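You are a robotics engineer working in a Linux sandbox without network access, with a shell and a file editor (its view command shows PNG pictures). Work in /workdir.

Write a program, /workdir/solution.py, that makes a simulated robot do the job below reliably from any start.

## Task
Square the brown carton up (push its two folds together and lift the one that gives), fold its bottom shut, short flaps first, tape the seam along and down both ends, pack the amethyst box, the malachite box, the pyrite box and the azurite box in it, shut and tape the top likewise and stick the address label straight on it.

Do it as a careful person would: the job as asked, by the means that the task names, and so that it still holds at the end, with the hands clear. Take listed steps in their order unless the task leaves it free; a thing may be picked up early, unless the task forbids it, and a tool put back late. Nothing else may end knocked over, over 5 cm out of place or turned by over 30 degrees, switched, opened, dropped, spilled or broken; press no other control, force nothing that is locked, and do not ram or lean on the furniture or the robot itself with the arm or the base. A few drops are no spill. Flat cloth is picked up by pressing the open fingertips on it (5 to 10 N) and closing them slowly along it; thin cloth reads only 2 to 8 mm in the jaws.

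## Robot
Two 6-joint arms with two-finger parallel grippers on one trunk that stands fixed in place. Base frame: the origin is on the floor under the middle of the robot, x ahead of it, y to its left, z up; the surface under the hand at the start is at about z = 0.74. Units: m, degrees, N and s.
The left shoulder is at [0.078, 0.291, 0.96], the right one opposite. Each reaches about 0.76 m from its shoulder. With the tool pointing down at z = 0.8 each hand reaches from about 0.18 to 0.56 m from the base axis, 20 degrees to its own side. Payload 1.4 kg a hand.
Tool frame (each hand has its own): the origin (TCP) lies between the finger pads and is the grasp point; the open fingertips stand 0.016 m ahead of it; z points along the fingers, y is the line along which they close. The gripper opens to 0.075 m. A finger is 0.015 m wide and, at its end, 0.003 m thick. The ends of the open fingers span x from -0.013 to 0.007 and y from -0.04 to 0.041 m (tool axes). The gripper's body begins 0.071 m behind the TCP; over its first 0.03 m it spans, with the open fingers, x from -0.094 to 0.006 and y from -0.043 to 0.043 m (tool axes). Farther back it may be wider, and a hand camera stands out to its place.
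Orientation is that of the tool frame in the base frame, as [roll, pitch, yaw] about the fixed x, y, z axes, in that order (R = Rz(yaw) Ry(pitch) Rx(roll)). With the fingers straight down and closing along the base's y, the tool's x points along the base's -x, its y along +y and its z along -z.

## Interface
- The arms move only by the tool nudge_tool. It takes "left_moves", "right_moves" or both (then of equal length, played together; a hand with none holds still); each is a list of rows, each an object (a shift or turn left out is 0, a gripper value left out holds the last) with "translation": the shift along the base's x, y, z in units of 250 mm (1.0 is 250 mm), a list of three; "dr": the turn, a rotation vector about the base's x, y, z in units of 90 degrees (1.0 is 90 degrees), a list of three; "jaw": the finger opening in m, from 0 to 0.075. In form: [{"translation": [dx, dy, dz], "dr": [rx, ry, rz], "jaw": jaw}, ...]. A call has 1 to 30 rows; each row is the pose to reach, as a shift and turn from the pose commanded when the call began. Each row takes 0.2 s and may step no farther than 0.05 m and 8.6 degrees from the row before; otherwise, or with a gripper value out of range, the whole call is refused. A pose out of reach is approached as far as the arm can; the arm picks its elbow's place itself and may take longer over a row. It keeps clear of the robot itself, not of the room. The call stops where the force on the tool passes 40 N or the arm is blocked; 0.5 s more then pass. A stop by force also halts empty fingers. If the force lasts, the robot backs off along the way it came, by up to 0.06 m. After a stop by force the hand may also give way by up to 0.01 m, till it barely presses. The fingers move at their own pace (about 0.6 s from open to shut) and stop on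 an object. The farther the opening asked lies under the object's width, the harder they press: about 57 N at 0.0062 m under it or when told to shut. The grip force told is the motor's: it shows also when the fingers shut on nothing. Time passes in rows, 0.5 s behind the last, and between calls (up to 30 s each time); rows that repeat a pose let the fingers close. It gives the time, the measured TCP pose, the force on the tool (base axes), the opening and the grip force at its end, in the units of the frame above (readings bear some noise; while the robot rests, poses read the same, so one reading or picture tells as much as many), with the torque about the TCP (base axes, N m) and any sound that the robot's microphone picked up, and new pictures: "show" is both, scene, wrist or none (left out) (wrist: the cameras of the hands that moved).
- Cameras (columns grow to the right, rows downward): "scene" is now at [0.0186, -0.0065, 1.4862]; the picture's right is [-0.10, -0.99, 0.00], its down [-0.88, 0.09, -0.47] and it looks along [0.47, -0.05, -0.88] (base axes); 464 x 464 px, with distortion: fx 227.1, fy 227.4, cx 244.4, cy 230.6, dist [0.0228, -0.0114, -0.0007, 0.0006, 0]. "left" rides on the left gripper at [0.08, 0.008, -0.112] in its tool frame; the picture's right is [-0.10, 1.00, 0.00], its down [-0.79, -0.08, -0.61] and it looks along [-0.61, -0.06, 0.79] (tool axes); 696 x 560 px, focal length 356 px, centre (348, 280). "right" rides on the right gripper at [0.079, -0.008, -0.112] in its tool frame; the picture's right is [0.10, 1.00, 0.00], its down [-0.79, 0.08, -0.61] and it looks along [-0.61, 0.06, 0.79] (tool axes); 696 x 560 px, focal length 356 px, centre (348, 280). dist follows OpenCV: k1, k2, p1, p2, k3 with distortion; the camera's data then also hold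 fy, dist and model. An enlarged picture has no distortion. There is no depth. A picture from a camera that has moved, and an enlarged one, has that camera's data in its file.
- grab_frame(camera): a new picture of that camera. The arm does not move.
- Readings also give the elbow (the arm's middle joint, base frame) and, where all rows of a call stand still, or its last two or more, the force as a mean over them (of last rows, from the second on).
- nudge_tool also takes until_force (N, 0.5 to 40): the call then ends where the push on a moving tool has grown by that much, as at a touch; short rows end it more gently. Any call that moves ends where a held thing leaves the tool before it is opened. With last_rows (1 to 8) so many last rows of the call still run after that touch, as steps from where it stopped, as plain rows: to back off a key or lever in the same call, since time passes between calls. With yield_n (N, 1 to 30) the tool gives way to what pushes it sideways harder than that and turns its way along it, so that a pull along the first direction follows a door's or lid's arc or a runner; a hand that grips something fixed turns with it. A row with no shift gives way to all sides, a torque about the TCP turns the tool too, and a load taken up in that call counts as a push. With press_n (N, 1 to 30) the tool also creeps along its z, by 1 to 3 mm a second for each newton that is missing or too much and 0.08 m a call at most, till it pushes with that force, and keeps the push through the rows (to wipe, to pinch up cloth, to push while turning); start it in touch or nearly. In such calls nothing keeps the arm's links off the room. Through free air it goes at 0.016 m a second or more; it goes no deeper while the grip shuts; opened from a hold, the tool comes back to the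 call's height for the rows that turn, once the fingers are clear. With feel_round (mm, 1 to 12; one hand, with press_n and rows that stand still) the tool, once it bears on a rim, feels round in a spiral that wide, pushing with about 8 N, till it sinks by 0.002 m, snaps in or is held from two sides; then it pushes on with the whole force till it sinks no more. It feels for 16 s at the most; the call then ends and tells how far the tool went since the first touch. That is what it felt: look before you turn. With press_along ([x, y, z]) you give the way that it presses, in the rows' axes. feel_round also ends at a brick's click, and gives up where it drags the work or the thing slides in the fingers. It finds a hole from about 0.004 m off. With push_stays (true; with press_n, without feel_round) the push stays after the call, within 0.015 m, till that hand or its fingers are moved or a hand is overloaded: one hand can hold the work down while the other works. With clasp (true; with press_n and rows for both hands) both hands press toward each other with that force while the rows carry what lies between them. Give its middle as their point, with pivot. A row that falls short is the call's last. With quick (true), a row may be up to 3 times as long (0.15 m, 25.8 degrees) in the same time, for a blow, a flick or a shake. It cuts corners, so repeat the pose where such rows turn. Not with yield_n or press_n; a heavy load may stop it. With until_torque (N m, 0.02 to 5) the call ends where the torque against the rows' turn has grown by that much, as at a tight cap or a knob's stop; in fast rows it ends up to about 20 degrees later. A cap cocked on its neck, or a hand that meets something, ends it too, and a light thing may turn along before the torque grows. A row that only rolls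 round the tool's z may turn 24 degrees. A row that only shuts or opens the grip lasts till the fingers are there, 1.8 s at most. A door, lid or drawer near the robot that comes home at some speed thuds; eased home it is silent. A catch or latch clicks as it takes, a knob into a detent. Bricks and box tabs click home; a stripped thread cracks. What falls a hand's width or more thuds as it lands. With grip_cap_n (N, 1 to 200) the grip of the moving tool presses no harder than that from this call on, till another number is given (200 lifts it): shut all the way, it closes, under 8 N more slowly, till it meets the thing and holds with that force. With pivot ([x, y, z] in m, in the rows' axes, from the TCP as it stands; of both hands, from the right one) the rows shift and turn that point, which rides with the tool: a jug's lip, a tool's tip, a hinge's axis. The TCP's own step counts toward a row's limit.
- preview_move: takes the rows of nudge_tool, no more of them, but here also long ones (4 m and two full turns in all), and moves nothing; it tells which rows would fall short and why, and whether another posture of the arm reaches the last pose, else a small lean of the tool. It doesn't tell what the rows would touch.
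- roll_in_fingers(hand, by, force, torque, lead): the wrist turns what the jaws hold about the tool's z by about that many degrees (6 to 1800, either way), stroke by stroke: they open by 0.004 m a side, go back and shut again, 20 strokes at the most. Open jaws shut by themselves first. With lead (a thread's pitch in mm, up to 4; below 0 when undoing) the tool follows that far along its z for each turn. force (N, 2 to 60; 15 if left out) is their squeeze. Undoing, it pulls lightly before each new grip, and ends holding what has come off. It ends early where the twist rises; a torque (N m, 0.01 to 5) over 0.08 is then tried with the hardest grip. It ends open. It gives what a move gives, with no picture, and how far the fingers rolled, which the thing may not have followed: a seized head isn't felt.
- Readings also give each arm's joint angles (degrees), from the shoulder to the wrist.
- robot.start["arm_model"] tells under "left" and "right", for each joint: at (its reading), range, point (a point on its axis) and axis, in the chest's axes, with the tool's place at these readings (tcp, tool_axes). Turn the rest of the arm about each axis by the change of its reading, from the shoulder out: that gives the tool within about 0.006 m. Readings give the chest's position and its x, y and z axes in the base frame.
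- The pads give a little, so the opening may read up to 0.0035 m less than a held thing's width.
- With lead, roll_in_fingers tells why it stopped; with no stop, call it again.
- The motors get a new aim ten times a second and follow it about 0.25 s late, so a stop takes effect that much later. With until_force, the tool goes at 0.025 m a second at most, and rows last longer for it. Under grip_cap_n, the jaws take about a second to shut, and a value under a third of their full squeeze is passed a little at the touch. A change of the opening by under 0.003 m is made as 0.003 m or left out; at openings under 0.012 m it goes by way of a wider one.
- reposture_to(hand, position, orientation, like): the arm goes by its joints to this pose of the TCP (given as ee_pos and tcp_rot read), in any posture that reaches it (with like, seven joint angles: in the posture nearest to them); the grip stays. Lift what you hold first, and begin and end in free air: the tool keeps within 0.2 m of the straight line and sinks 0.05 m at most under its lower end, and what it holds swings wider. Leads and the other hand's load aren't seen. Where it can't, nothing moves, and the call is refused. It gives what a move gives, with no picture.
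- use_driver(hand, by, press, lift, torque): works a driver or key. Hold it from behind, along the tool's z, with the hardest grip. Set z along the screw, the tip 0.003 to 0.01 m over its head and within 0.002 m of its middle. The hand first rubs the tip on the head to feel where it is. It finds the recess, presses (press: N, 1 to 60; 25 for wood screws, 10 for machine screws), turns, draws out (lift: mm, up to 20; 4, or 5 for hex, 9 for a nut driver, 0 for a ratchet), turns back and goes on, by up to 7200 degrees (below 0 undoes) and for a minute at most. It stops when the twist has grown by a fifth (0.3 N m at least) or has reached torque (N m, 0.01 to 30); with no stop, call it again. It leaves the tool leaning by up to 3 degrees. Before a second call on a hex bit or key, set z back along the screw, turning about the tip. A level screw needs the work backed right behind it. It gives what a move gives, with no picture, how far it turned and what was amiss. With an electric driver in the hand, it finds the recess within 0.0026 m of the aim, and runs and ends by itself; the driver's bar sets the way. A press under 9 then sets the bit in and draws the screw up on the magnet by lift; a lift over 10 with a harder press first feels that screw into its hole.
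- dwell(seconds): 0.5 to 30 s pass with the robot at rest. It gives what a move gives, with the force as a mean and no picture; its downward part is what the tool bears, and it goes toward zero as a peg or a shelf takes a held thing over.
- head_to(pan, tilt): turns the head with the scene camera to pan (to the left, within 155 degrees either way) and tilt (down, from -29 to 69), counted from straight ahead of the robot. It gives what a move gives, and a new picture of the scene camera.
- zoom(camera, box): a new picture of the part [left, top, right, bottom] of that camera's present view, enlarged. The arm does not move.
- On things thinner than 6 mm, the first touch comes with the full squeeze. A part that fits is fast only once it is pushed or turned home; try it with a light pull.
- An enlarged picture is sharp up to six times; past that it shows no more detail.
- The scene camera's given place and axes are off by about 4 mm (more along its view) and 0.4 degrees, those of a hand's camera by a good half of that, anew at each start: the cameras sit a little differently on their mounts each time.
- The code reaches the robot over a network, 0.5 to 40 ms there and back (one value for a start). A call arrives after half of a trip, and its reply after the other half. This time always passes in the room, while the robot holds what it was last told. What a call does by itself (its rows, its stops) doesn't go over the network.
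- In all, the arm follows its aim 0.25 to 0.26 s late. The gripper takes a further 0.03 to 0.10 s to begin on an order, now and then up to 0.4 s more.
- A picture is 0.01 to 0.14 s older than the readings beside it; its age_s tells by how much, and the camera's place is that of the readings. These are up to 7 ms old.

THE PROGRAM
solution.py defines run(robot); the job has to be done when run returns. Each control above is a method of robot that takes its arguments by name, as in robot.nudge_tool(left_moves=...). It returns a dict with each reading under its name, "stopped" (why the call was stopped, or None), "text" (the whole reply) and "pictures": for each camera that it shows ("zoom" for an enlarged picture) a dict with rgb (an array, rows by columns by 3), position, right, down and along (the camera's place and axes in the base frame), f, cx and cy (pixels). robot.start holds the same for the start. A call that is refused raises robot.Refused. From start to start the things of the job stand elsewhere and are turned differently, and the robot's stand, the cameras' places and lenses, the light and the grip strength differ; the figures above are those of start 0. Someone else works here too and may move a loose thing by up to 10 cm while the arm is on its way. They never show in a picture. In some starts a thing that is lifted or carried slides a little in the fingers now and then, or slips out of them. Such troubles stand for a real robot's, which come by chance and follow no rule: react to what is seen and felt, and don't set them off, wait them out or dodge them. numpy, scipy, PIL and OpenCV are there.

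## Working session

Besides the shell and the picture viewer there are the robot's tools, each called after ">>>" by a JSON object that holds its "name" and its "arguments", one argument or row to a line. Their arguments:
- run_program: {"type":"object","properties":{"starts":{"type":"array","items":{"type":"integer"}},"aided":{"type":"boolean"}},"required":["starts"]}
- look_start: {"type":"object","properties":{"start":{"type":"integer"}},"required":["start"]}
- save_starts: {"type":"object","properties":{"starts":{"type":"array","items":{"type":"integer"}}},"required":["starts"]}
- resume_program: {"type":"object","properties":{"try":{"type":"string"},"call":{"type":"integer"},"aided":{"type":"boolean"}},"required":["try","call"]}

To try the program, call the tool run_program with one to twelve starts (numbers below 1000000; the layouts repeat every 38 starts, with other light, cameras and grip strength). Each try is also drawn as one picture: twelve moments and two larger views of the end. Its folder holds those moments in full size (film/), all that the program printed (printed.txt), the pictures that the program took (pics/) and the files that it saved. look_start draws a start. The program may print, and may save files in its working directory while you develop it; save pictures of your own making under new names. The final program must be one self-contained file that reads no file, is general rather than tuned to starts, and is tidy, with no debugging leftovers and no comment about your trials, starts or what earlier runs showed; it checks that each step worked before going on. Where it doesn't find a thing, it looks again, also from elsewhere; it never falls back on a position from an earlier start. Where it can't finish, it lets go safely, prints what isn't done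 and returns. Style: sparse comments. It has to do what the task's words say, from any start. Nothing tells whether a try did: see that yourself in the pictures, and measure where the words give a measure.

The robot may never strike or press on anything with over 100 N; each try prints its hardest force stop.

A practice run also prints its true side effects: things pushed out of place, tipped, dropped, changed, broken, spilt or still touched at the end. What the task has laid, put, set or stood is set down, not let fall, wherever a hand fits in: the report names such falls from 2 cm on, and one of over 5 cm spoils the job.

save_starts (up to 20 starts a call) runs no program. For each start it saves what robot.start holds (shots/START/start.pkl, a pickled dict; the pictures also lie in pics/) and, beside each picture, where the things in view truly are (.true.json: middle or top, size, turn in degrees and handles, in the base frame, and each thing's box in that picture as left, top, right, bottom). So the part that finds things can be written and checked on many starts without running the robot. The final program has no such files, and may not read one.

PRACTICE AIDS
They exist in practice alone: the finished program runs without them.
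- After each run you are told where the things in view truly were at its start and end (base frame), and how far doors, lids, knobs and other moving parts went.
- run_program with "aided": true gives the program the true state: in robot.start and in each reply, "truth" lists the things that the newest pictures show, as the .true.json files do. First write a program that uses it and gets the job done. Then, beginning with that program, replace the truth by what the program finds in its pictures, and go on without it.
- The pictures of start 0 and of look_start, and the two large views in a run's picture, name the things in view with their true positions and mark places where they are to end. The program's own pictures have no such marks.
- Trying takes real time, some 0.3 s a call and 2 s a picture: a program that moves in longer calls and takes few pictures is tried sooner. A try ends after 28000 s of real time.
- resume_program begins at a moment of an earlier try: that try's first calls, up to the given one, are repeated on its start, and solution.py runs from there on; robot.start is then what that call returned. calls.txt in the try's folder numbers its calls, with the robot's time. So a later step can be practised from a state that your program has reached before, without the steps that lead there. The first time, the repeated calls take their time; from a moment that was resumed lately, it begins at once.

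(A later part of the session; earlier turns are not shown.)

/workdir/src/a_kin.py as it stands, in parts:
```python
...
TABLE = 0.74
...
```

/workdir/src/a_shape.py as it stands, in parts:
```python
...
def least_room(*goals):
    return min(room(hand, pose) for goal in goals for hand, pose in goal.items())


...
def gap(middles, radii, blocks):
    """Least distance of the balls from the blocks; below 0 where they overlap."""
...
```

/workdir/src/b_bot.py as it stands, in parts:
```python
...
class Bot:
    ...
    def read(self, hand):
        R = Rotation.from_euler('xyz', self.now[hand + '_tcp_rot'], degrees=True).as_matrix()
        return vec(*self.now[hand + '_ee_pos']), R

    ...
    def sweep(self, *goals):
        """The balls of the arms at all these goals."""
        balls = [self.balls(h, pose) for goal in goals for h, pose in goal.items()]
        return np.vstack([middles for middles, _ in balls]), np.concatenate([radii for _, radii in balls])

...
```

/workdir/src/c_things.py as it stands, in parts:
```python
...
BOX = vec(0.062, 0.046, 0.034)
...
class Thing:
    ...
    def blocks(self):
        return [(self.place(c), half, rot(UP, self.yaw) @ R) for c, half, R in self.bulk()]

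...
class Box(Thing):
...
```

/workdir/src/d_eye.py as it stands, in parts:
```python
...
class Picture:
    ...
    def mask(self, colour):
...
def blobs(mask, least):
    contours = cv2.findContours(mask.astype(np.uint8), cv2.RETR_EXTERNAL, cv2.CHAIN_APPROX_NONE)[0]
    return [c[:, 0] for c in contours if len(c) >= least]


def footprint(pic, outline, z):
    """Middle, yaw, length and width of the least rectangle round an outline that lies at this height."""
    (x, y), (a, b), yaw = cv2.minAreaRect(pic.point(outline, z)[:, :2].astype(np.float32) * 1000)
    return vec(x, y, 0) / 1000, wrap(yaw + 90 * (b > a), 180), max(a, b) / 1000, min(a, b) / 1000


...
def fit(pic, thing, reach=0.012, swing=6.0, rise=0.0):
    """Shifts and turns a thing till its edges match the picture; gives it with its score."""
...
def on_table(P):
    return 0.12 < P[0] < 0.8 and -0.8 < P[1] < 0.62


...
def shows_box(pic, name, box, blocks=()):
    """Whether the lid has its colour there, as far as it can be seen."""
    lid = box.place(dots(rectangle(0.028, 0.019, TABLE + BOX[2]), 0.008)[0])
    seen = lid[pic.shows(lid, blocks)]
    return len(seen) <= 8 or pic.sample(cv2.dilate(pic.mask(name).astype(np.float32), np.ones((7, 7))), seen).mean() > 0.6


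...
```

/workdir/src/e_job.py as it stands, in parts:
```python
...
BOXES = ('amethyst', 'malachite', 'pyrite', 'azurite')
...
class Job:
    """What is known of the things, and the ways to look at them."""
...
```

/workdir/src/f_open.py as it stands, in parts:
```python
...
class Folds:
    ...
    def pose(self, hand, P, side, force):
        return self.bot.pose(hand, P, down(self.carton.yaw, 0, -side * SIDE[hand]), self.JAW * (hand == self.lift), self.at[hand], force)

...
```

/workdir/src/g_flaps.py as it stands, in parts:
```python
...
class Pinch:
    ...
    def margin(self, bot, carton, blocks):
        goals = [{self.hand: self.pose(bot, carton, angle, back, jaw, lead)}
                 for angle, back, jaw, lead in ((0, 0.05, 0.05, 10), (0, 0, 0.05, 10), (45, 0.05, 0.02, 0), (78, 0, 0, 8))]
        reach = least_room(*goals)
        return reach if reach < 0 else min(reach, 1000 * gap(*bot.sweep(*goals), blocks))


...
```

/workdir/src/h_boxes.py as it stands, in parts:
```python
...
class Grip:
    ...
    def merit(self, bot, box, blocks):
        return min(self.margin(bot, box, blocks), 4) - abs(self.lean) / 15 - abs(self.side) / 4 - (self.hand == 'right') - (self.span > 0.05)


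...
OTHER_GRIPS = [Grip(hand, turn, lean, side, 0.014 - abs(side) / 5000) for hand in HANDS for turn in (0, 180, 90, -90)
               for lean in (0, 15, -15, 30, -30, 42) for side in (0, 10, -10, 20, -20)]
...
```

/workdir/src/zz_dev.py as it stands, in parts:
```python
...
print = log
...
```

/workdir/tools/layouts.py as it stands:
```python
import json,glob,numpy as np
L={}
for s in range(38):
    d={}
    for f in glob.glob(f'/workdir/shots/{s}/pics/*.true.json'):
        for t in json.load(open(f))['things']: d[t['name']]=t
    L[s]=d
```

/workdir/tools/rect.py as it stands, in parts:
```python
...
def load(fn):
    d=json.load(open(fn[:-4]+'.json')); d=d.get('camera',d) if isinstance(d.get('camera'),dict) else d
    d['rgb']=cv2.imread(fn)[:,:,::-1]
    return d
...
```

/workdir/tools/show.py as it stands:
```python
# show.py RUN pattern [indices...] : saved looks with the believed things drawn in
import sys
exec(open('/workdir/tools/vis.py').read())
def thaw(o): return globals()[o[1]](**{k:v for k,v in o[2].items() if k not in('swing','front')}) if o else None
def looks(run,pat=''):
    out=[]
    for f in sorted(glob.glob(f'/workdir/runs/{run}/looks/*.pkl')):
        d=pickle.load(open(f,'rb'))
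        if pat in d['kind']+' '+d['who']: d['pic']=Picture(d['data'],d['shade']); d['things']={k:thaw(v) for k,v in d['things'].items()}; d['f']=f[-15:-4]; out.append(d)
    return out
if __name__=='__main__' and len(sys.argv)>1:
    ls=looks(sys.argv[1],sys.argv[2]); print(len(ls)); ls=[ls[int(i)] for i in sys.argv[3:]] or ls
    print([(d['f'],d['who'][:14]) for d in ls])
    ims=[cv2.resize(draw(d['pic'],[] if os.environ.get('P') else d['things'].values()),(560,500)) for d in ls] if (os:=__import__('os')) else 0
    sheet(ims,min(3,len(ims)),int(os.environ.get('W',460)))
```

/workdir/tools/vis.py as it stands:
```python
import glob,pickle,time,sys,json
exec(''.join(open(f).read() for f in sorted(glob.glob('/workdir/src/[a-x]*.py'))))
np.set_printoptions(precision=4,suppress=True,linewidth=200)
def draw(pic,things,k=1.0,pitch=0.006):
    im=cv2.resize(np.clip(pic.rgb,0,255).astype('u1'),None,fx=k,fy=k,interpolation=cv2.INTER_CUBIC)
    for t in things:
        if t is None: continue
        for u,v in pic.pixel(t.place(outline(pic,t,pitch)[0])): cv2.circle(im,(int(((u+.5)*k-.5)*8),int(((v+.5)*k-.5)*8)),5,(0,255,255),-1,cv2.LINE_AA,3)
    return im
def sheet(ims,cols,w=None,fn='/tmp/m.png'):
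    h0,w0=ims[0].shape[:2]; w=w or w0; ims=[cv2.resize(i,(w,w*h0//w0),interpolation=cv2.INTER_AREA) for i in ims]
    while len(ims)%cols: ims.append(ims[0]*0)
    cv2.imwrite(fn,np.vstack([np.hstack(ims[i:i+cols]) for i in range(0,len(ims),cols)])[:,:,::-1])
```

```bash
cd /workdir && awk '{print $1,$2}' runs/095_start16/moves.txt | sed -n 40,110p | awk '{print $2}' | uniq -c | head -40; cat > /tmp/v.py <<'E'
import sys; sys.argv=sys.argv[:1]
exec(open('/workdir/tools/show.py').read())
ims=[]
for r,pat,k in (('095_start16','boxes_stay',2),('095_start6','plan_move',0),('095_start13','plan_move',0)):
    ls=looks(r,pat); print(r,len(ls)); d=ls[min(k,len(ls)-1)]
    ims.append(cv2.resize(draw(d['pic'],d['things'].values()),(600,600)))
    if r.endswith('16'):
        T=d['things']
        for n in BOXES: print(n,T[n],shows_box(d['pic'],n,T[n],T['carton'].blocks()+T['label'].blocks()),[t['centre'] for t in d['now']['truth'] if t['name']==n+' box'])
sheet(ims,3,500)
E
python3 /tmp/v.py; grep -n "def shows_box" -A22 src/d_eye.py
```

```text
      1 grip<take_box<clear_boxes<come
      1 take_box<clear_boxes<come_to_f
      1 travel<travel<put_box<clear_bo
      1 put_box<clear_boxes<come_to_fo
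      1 grip<put_box<clear_boxes<come_
      1 put_box<clear_boxes<come_to_fo
      1 travel<travel<park<look_round<
      1 travel<travel<slide_flat<come_
      1 settle<slide_flat<come_to_fold
      3 slide_flat<come_to_folds<push_
      1 travel<travel<come_to_folds<pu
      1 settle<come_to_folds<push_open
      1 travel<travel<slide_flat<come_
      3 slide_flat<come_to_folds<push_
      1 travel<travel<come_to_folds<pu
      1 settle<come_to_folds<push_open
      1 travel<travel<slide_flat<come_
      1 settle<slide_flat<come_to_fold
      3 slide_flat<come_to_folds<push_
      1 travel<travel<come_to_folds<pu
      1 settle<come_to_folds<push_open
      1 travel<travel<park<look_round<
      1 travel<travel<slide_flat<come_
      1 settle<slide_flat<come_to_fold
      3 slide_flat<come_to_folds<push_
      1 travel<travel<come_to_folds<pu
      1 settle<come_to_folds<push_open
      1 travel<travel<slide_flat<come_
      1 settle<slide_flat<come_to_fold
      3 slide_flat<come_to_folds<push_
      1 travel<travel<come_to_folds<pu
      1 settle<come_to_folds<push_open
      1 travel<travel<slide_flat<come_
      1 settle<slide_flat<come_to_fold
      3 slide_flat<come_to_folds<push_
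      1 travel<travel<come_to_folds<pu
      1 settle<come_to_folds<push_open
      1 travel<travel<park<look_round<
      1 travel<travel<slide_flat<come_
      1 settle<slide_flat<come_to_fold
095_start16 16
amethyst Box(centre=array([0.427, 0.268, 0.   ]), yaw=np.float64(-42.8601156105003)) True [[0.423, 0.268, 0.757]]
malachite Box(centre=array([0.2943, 0.1261, 0.    ]), yaw=np.float64(-1.1116034710414349)) True [[0.291, 0.126, 0.757]]
pyrite Box(centre=array([0.2948, 0.1263, 0.    ]), yaw=np.float64(-0.8154837811000286)) False [[0.401, 0.172, 0.757]]
azurite Box(centre=array([0.3153, 0.2489, 0.    ]), yaw=np.float64(-59.38603391079204)) True [[0.312, 0.249, 0.757]]
095_start6 2
095_start13 2
183:def shows_box(pic, name, box, blocks=()):
184-    """Whether the lid has its colour there, as far as it can be seen."""
185-    lid = box.place(dots(rectangle(0.028, 0.019, TABLE + BOX[2]), 0.008)[0])
186-    seen = lid[pic.shows(lid, blocks)]
187-    return len(seen) <= 8 or pic.sample(cv2.dilate(pic.mask(name).astype(np.float32), np.ones((7, 7))), seen).mean() > 0.6
188-
189-
190-def find_box(pics, name):
191-    tries = []
192-    for pic in pics:
193-        lid = cv2.morphologyEx(pic.mask(name).astype(np.uint8), cv2.MORPH_CLOSE, np.ones((5, 5), np.uint8))
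194-        for blob in blobs(lid, 60):
195-            middle, yaw, length, width = footprint(pic, blob, TABLE + BOX[2] - 0.004)
196-            if 0.045 < length < 0.095 and 0.03 < width < 0.075 and on_table(middle):
197-                tries += [fit(pic, Box(middle, yaw + a), 0.009, 14) for a in ((0, 90) if length < width * 1.15 else (0,))]
198-    return best_fit(tries, 0.45)
199-
200-
201-def find_label(pics, z=LABEL_Z):
202-    tries = []
203-    for pic in pics:
204-        size = int(0.018 * pic.scale((0.55, 0.15, LABEL_Z))) | 1
205-        kernel = cv2.getStructuringElement(cv2.MORPH_ELLIPSE, (size, size))
```

View /tmp/m.png

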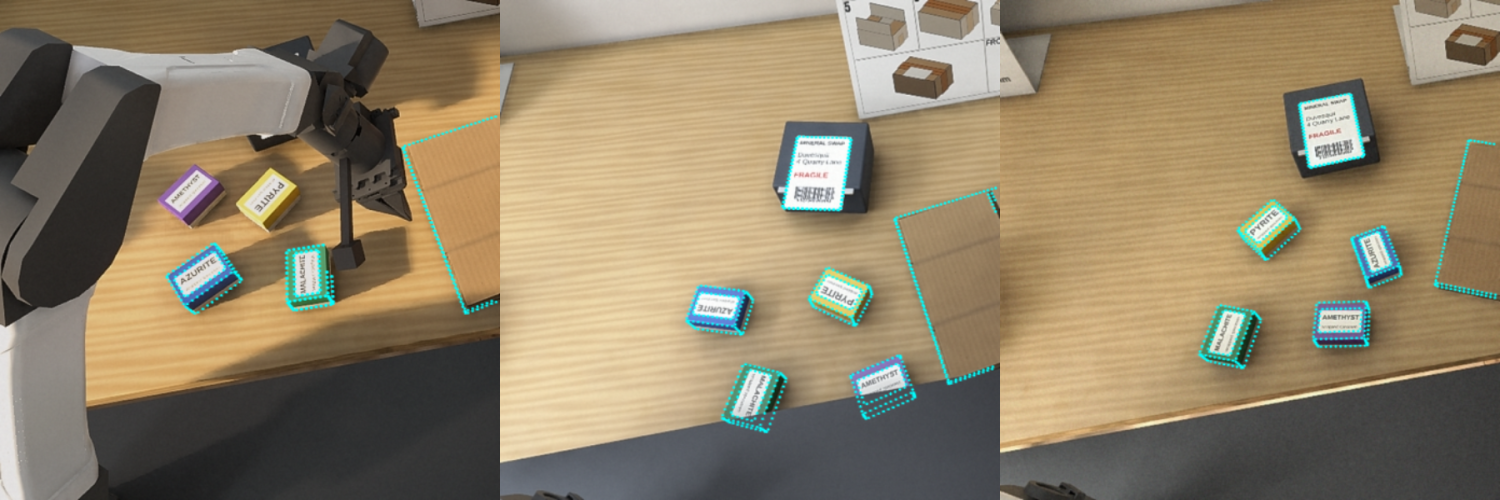

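```bash
cd /workdir && sed -n 1,182p src/d_eye.py
```

```text
# ------------------------------------------------------------------ vision

SAG = 0.012


class Picture:
    """An undistorted picture; shade holds balls (middles, radii) that may hide things in it."""

    def __init__(self, data, shade=None):
        self.eye = vec(*data['position'])
        self.axes = np.array([data['right'], data['down'], data['along']], float)
        self.f, self.cx, self.cy = data['f'], data['cx'], data['cy']
        self.rgb = data['rgb'].astype(np.float32)
        self.shade = shade
        self.slopes = {}
        log = np.log(cv2.GaussianBlur(self.rgb, (0, 0), 0.8) + 4)
        red, yellow, light = log[..., 0] - log[..., 1], log[..., 1] - log[..., 2], log[..., 1]
        wood = (red > 0.04) & (red < 0.4) & (yellow > 0.17) & (yellow < 0.62) & (light > 3.8)
        wood = wood if wood.mean() > 0.02 else light > 0
        # Wood and card set the white balance: grey things come out at 0, 0.
        self.red = red - np.median(red[wood]) + 0.19
        self.yellow = yellow - np.median(yellow[wood]) + 0.35
        self.light = light - np.median(light[wood])

    def pixel(self, P):
        d = (np.asarray(P) - self.eye) @ self.axes.T
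        z = np.maximum(d[..., 2], 1e-3)
        return np.stack([self.cx + self.f * d[..., 0] / z, self.cy + self.f * d[..., 1] / z], axis=-1)

    def point(self, pixels, z):
        pixels = np.asarray(pixels, float)
        u, v = (pixels[..., 0] - self.cx) / self.f, (pixels[..., 1] - self.cy) / self.f
        ray = np.stack([u, v, np.ones_like(u)], axis=-1) @ self.axes
        return self.eye + ray * ((z - self.eye[2]) / np.minimum(ray[..., 2], -1e-3))[..., None]

    def scale(self, P):
        return self.f / max((np.asarray(P) - self.eye) @ self.axes[2], 0.05)

    def sample(self, image, P):
        uv = self.pixel(P).astype(np.float32)
        flat = uv.reshape(-1, uv.shape[-2], 2)
        out = np.concatenate([cv2.remap(image, flat[i:i + 30000], None, cv2.INTER_LINEAR) for i in range(0, len(flat), 30000)])
        return out.reshape(uv.shape[:-1] + image.shape[2:])

    def shows(self, P, parts=()):
        """Which points are inside the picture and hidden neither by the arms nor by these cuboids."""
        uv = self.pixel(P)
        seen = (uv > 3).all(axis=1) & (uv < np.array(self.rgb.shape[1::-1]) - 4).all(axis=1)
        sight = self.eye - P
        if self.shade is not None:
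            middles, radii = self.shade
            d = middles[None] - P[:, None]
            t = np.clip(np.einsum('nmk,nk->nm', d, sight) / (sight ** 2).sum(axis=1)[:, None], 0, 1)
            seen &= (np.linalg.norm(d - t[..., None] * sight[:, None], axis=2) > radii).all(axis=1)
        for centre, half, R in parts:
            start, way, half = (P - centre) @ R, sight @ R + 1e-12, np.maximum(half - 0.0004, 1e-5)
            t0, t1 = (-half - start) / way, (half - start) / way
            seen &= np.maximum(np.minimum(t0, t1).max(axis=1), 0) >= np.maximum(t0, t1).min(axis=1)
        return seen

    def edges(self, blur):
        """The colour structure tensor, scaled so that a step of any width reads as its height."""
        blur = round(max(blur, 0.7) * 2) / 2
        if blur not in self.slopes:
            tones = np.dstack([self.light, 0.8 * self.yellow, 2.5 * (self.red - 0.45 * self.yellow)]).astype(np.float32)
            tones = cv2.GaussianBlur(tones, (0, 0), blur) * np.float32(2.5 * np.hypot(blur, 1.1))
            gy, gx = np.gradient(tones, axis=(0, 1))
            self.slopes[blur] = np.dstack([(gx * gx).sum(axis=2), (gx * gy).sum(axis=2), (gy * gy).sum(axis=2)])
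        return self.slopes[blur]

    def mask(self, colour):
        r, y, light = self.red, self.yellow, self.light
        return {'amethyst': lambda: (y < -0.16) & (r > 0.06),
                'azurite': lambda: (y < -0.2) & (r < -0.08) & (r < -0.25 * y - 0.16),
                'malachite': lambda: (r < -0.18) & (y > 0.06),
                'pyrite': lambda: (y > 0.52) & (r < 0.3 * y),
                'red': lambda: (r > 0.5) & (y < 0.4 * r),
                'white': lambda: (np.hypot(r, y) < 0.15) & (light > -0.15)}[colour]()


def blobs(mask, least):
    contours = cv2.findContours(mask.astype(np.uint8), cv2.RETR_EXTERNAL, cv2.CHAIN_APPROX_NONE)[0]
    return [c[:, 0] for c in contours if len(c) >= least]


def footprint(pic, outline, z):
    """Middle, yaw, length and width of the least rectangle round an outline that lies at this height."""
    (x, y), (a, b), yaw = cv2.minAreaRect(pic.point(outline, z)[:, :2].astype(np.float32) * 1000)
    return vec(x, y, 0) / 1000, wrap(yaw + 90 * (b > a), 180), max(a, b) / 1000, min(a, b) / 1000


def cuboid_edges(centre, half, R):
    corners = centre + (CORNERS * half) @ R.T
    return [(corners[i], corners[j]) for i, j in itertools.combinations(range(8), 2)
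            if np.abs(CORNERS[i] - CORNERS[j]).sum() == 2 and np.linalg.norm(corners[i] - corners[j]) > 0.006]


def dots(lines, pitch):
    """Points along the lines, and the direction at each."""
    points, ways = [], []
    for p, q in lines:
        n = max(1, round(np.linalg.norm(q - p) / pitch))
        points.append(p + np.outer((np.arange(n) + 0.5) / n, q - p))
        ways.append(np.tile(unit(q - p), (n, 1)))
    return np.vstack(points), np.vstack(ways)


def outline(pic, thing, pitch, chosen=slice(None)):
    """Dots on those edges of a thing that the picture can show, in the thing's own axes."""
    parts = thing.parts()
    points, ways = dots([e for part in parts[chosen] for e in cuboid_edges(*part)] + thing.marks(), pitch)
    seen = pic.shows(thing.place(points), [(thing.place(c), half, rot(UP, thing.yaw) @ R) for c, half, R in parts])
    return points[seen], ways[seen]


def evidence(pic, P, ways, blur, shifts):
    """For each shift, how well (0 to 1) the picture has edges along the ways at the points."""
    along = pic.pixel(P + ways * 0.002) - pic.pixel(P)
    tx, ty = (along / np.linalg.norm(along, axis=1, keepdims=True)).T
    J = pic.sample(pic.edges(blur * pic.scale(P.mean(axis=0))), P[None] + shifts[:, None])
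    across = J[..., 0] * ty * ty - 2 * J[..., 1] * tx * ty + J[..., 2] * tx * tx
    step = np.sqrt(np.maximum(across - 2 * (J[..., 0] + J[..., 2] - across), 0))
    return (step / (step + 0.1)).mean(axis=1)


def fit(pic, thing, reach=0.012, swing=6.0, rise=0.0):
    """Shifts and turns a thing till its edges match the picture; gives it with its score."""
    size = max(np.linalg.norm(half[:2]) for _, half, _ in thing.bulk())
    score = 0.0
    for step in (size / 30, size / 80, size / 250):
        points, ways = outline(pic, thing, size / 12)
        if len(points) < 12:
            return thing, 0.0
        turn = np.degrees(step / size) * 1.3
        line, lift, yaws = (np.arange(-np.ceil(a / b), np.ceil(a / b) + 0.5) * b
                            for a, b in ((reach, step), (rise, step * 2), (swing, turn)))
        shifts = np.stack(np.meshgrid(line, line, lift), axis=-1).reshape(-1, 3)
        scores = np.array([evidence(pic, thing.centre + points @ rot(UP, thing.yaw + a).T,
                                    ways @ rot(UP, thing.yaw + a).T, step * 0.7, shifts) for a in yaws])
        i, j = np.unravel_index(scores.argmax(), scores.shape)
        thing, score = replace(thing, centre=thing.centre + shifts[j], yaw=thing.yaw + yaws[i]), scores[i, j]
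        reach, swing, rise = step * 1.2, turn * 1.2, rise and step * 2
    return thing, score


def best_fit(tries, least):
    thing, score = max(tries, key=lambda t: t[1], default=(None, 0))
    return thing if score >= least else None


def on_table(P):
    return 0.12 < P[0] < 0.8 and -0.8 < P[1] < 0.62


def find_table_edge(pic, behind):
    """How far ahead the table begins: the first change of tone all across, coming from `behind`."""
    xs, ys = np.arange(behind, 0.15, -0.003), np.linspace(-0.24, 0.3, 45)
    tones, steps = np.dstack([pic.light, pic.yellow, 2 * pic.red]).astype(np.float32), []
    for slope in (-0.02, 0, 0.02):
        tone = pic.sample(tones, np.stack(np.broadcast_arrays(xs[:, None] + ys * slope, ys, TABLE), axis=-1))
        change = [np.median(part, axis=1) for part in np.split(tone[4:] - tone[:-4], 3, axis=1)]
        steps.append(np.linalg.norm(change, axis=2).min(axis=0))
    return next((x - 0.01 for x, step in zip(xs, np.max(steps, axis=0)) if step > 0.12), xs[-1])


def find_flat(pics):
    """The flat carton, by the two dark slots between its upper flaps."""
    tries = []
    for pic in pics:
        size = int(0.011 * pic.scale((0.4, -0.15, TABLE))) | 1
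        dark = cv2.morphologyEx(pic.light, cv2.MORPH_BLACKHAT, np.ones((size, size), np.uint8))
        for slot in blobs((dark > 0.3) & (pic.yellow > 0.15), 30):
            middle, yaw, length, width = footprint(pic, slot, TABLE + 0.011)
            if 0.04 < length < 0.085 and width < 0.012 and on_table(middle):
                for end, turned in itertools.product((1, -1), (False, True)):
                    centre = middle - rot(UP, yaw) @ vec(0.082 * end, -0.035 if turned else 0.035, 0)
                    tries.append(fit(pic, Carton(centre, yaw, 'flat', turned), 0.012, 4))
    return best_fit(tries, 0.4)
```

```bash
cd /workdir && cat > /tmp/v.py <<'E'
import sys; sys.argv=sys.argv[:1]
exec(open('/workdir/tools/show.py').read())
ls=[d for d in looks('095_start16','views') if 100<float(d['f'][:7])<330]
ims=[]
for d in ls[:12]:
    pic=d['pic']; out=[]
    lid = cv2.morphologyEx(pic.mask('pyrite').astype(np.uint8), cv2.MORPH_CLOSE, np.ones((5, 5), np.uint8))
    for blob in blobs(lid, 60):
        middle, yaw, length, width = footprint(pic, blob, TABLE + BOX[2] - 0.004)
        if 0.045 < length < 0.095 and 0.03 < width < 0.075 and on_table(middle):
            b,sc=fit(pic, Box(middle, yaw), 0.009, 14); out.append((middle[:2].round(3),round(length,3),round(width,3),round(sc,2),shows_box(pic,'pyrite',b)))
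    print(d['f'],out)
    if len(out)>1 and len(ims)<2:
        ims+= [pic.rgb.clip(0,255).astype('u1'), np.repeat(lid[:,:,None]*255,3,2)]
sheet(ims,2,600)
E
python3 /tmp/v.py
```

```text
00114.9_016 [(array([0.29 , 0.125]), 0.061, 0.046, np.float64(0.83), np.False_), (array([0.403, 0.17 ]), 0.065, 0.056, np.float64(0.8), np.True_)]
00114.9_017 []
00114.9_018 []
00167.5_024 [(array([0.289, 0.125]), 0.06, 0.046, np.float64(0.83), np.False_), (array([0.403, 0.17 ]), 0.065, 0.056, np.float64(0.8), np.True_)]
00167.5_025 []
00167.5_026 []
00217.4_032 [(array([0.289, 0.125]), 0.061, 0.046, np.float64(0.83), np.False_), (array([0.403, 0.17 ]), 0.064, 0.056, np.float64(0.79), np.True_)]
00217.4_033 []
00217.4_034 []
00268.0_040 [(array([0.29 , 0.125]), 0.063, 0.046, np.float64(0.83), np.False_), (array([0.403, 0.17 ]), 0.065, 0.056, np.float64(0.79), np.True_)]
00268.0_041 []
00268.0_042 []
```

View /tmp/m.png

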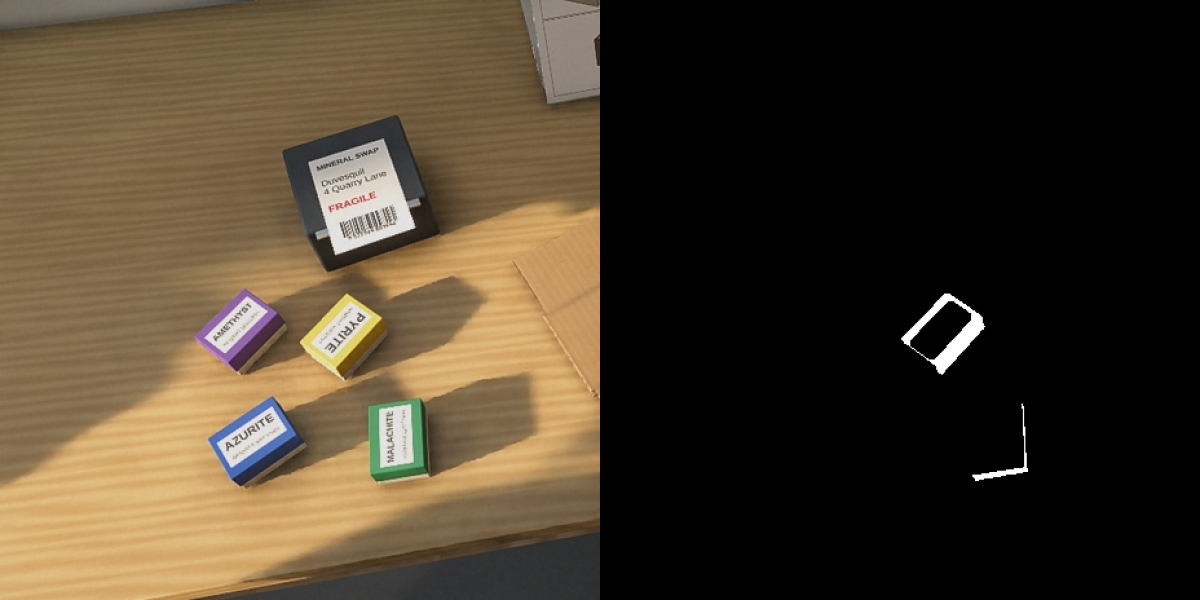

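```bash
cd /workdir && cat tools/jobs.py tools/ed.py; cat > /tmp/v.py <<'E'
import sys; sys.argv=sys.argv[:1]
exec(open('/workdir/tools/show.py').read())
class R_:
    start=pickle.load(open('/workdir/shots/0/start.pkl','rb'))
for r,name in (('095_start6','amethyst'),('095_start13','azurite')):
  for d in looks(r,'plan_move'):
    job=Job(R_); T=d['things']; job.carton,job.gun,job.label=T['carton'],T['gun'],T['label']; job.boxes={n:T[n] for n in BOXES}; job.bot.offset=d['offset']
    box=job.boxes[name]; print(r,d['f'],box,[t['centre'] for t in d['now']['truth'] if t['name']==name+' box'])
    near=job.blocks(box)
    for g in sorted(OTHER_GRIPS,key=lambda g:-g.merit(job.bot,box,near))[:8]:
        goals=[{g.hand:g.pose(job.bot,box,b,min(g.span+0.022,0.075))} for b in (0,0.055)]
        print('  ',g.hand,g.turn,g.lean,g.side,round(g.margin(job.bot,box,near),1),[round(least_room(x),1) for x in goals],round(1000*gap(*job.bot.sweep(*goals),near)))
E
python3 /tmp/v.py
```

```text
# exec after vis.py: mkjob(s) = offline Job of a layout (from the saved starts)
import os
exec(open('/workdir/tools/layouts.py').read())
class FakeRobot:
    def __init__(s,st): s.start=st
GUNS=pickle.load(open('/workdir/tools/guns.pkl','rb')) if os.path.exists('/workdir/tools/guns.pkl') else {}
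def mkjob(s):
    st=pickle.load(open(f'/workdir/shots/{s}/start.pkl','rb')); job=Job(FakeRobot(st)); d=L[s]
    job.boxes={n:Box(level(d[n+' box']['centre']),wrap(d[n+' box']['yaw'],180)) for n in BOXES}
    t=d['address label']; job.label=Label(level(t['centre']),t['yaw']+90)
    w=d['brown carton back wall']; B=vec(*w['pivot']); u=unit(level(vec(*w['centre'])-B))
    turned=bool(u[1]<0); job.carton=Carton(level(B+u*0.175),yaw_of(u*(-1 if turned else 1))-90,'flat',turned)
    if s in GUNS: job.gun=job.gun_home=Gun(*GUNS[s])
    job.table_from = min(c[0] - np.abs(R[0]) @ half for c, half, R in job.blocks(job.label))
    if job.gun: job.spot=work_spot(job)
    return job
def sub(p,a,b,new):
    p='/workdir/src/'+p+'.py'; s=open(p).read(); i=s.index(a); j=s.index(b,i+1) if b else len(s); open(p,'w').write(s[:i]+new+s[j:])
def rep(p,a,b):
    p='/workdir/src/'+p+'.py'; s=open(p).read(); assert s.count(a)==1,(p,a,s.count(a)); open(p,'w').write(s.replace(a,b))
095_start6 00053.1_015 Box(centre=array([0.1872, 0.0368, 0.    ]), yaw=np.float64(-77.33732144622033)) [[0.19, 0.047, 0.757]]
   left 90 -15 0 -1.2 [np.float64(3.8), np.float64(10.8)] 32
   left 90 -30 0 -1.4 [np.float64(3.6), np.float64(17.5)] 13
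   left 90 -15 -10 -1.0 [np.float64(4.0), np.float64(10.0)] 35
   left 90 -15 10 -1.1 [np.float64(3.9), np.float64(11.9)] 29
   left 90 -30 -10 -1.2 [np.float64(3.8), np.float64(16.7)] 10
   left 90 -30 10 -1.3 [np.float64(3.7), np.float64(18.6)] 16
   left 90 -15 -20 -0.6 [np.float64(4.4), np.float64(9.5)] 28
   left 90 -15 20 -0.8 [np.float64(4.2), np.float64(13.4)] 26
095_start6 00104.8_038 Box(centre=array([0.1926, 0.0399, 0.    ]), yaw=np.float64(91.78049078832811)) [[0.19, 0.047, 0.757]]
   left -90 -15 0 11.6 [np.float64(16.6), np.float64(23.8)] 33
   left -90 -30 0 6.2 [np.float64(16.4), np.float64(25.0)] 12
   right -90 -15 0 5.8 [np.float64(10.8), np.float64(17.9)] 33
   right -90 -30 0 5.6 [np.float64(10.6), np.float64(14.7)] 12
   left -90 -15 10 11.6 [np.float64(16.6), np.float64(24.0)] 29
   left -90 -15 -10 11.7 [np.float64(16.7), np.float64(23.7)] 33
   left -90 -30 10 10.9 [np.float64(16.5), np.float64(15.9)] 20
   right -90 -15 10 5.8 [np.float64(10.8), np.float64(18.1)] 29
095_start13 00031.4_010 Box(centre=array([0.3551, 0.0285, 0.    ]), yaw=np.float64(12.466994844814268)) [[0.35, 0.032, 0.757]]
   left 0 0 0 30.1 [np.float64(44.6), np.float64(35.1)] 45
   left 0 15 0 31.7 [np.float64(50.2), np.float64(43.2)] 38
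   left 0 -15 0 10.8 [np.float64(28.8), np.float64(19.1)] 17
   left -90 0 0 22.8 [np.float64(43.1), np.float64(33.7)] 29
   right 0 0 0 19.5 [np.float64(33.5), np.float64(24.5)] 45
   left 0 30 0 11.4 [np.float64(30.3), np.float64(16.4)] 29
   left -90 15 0 17.2 [np.float64(63.4), np.float64(53.6)] 23
   left -90 -15 0 6.0 [np.float64(21.2), np.float64(11.0)] 30
095_start13 00064.5_016 Box(centre=array([0.2968, 0.0138, 0.    ]), yaw=np.float64(14.074680887599913)) [[0.291, 0.017, 0.757]]
   left -90 0 0 32.5 [np.float64(47.4), np.float64(37.6)] 38
   left -90 15 0 29.4 [np.float64(50.2), np.float64(48.4)] 35
   left -90 -15 0 10.6 [np.float64(25.6), np.float64(15.6)] 38
   right 90 0 0 25.5 [np.float64(44.2), np.float64(34.7)] 31
   left -90 30 0 20.7 [np.float64(44.0), np.float64(43.1)] 27
   right 90 15 0 35.5 [np.float64(50.2), np.float64(49.8)] 42
   right 90 -15 0 12.0 [np.float64(26.9), np.float64(17.0)] 21
   left -90 0 10 32.1 [np.float64(44.6), np.float64(40.0)] 38
```

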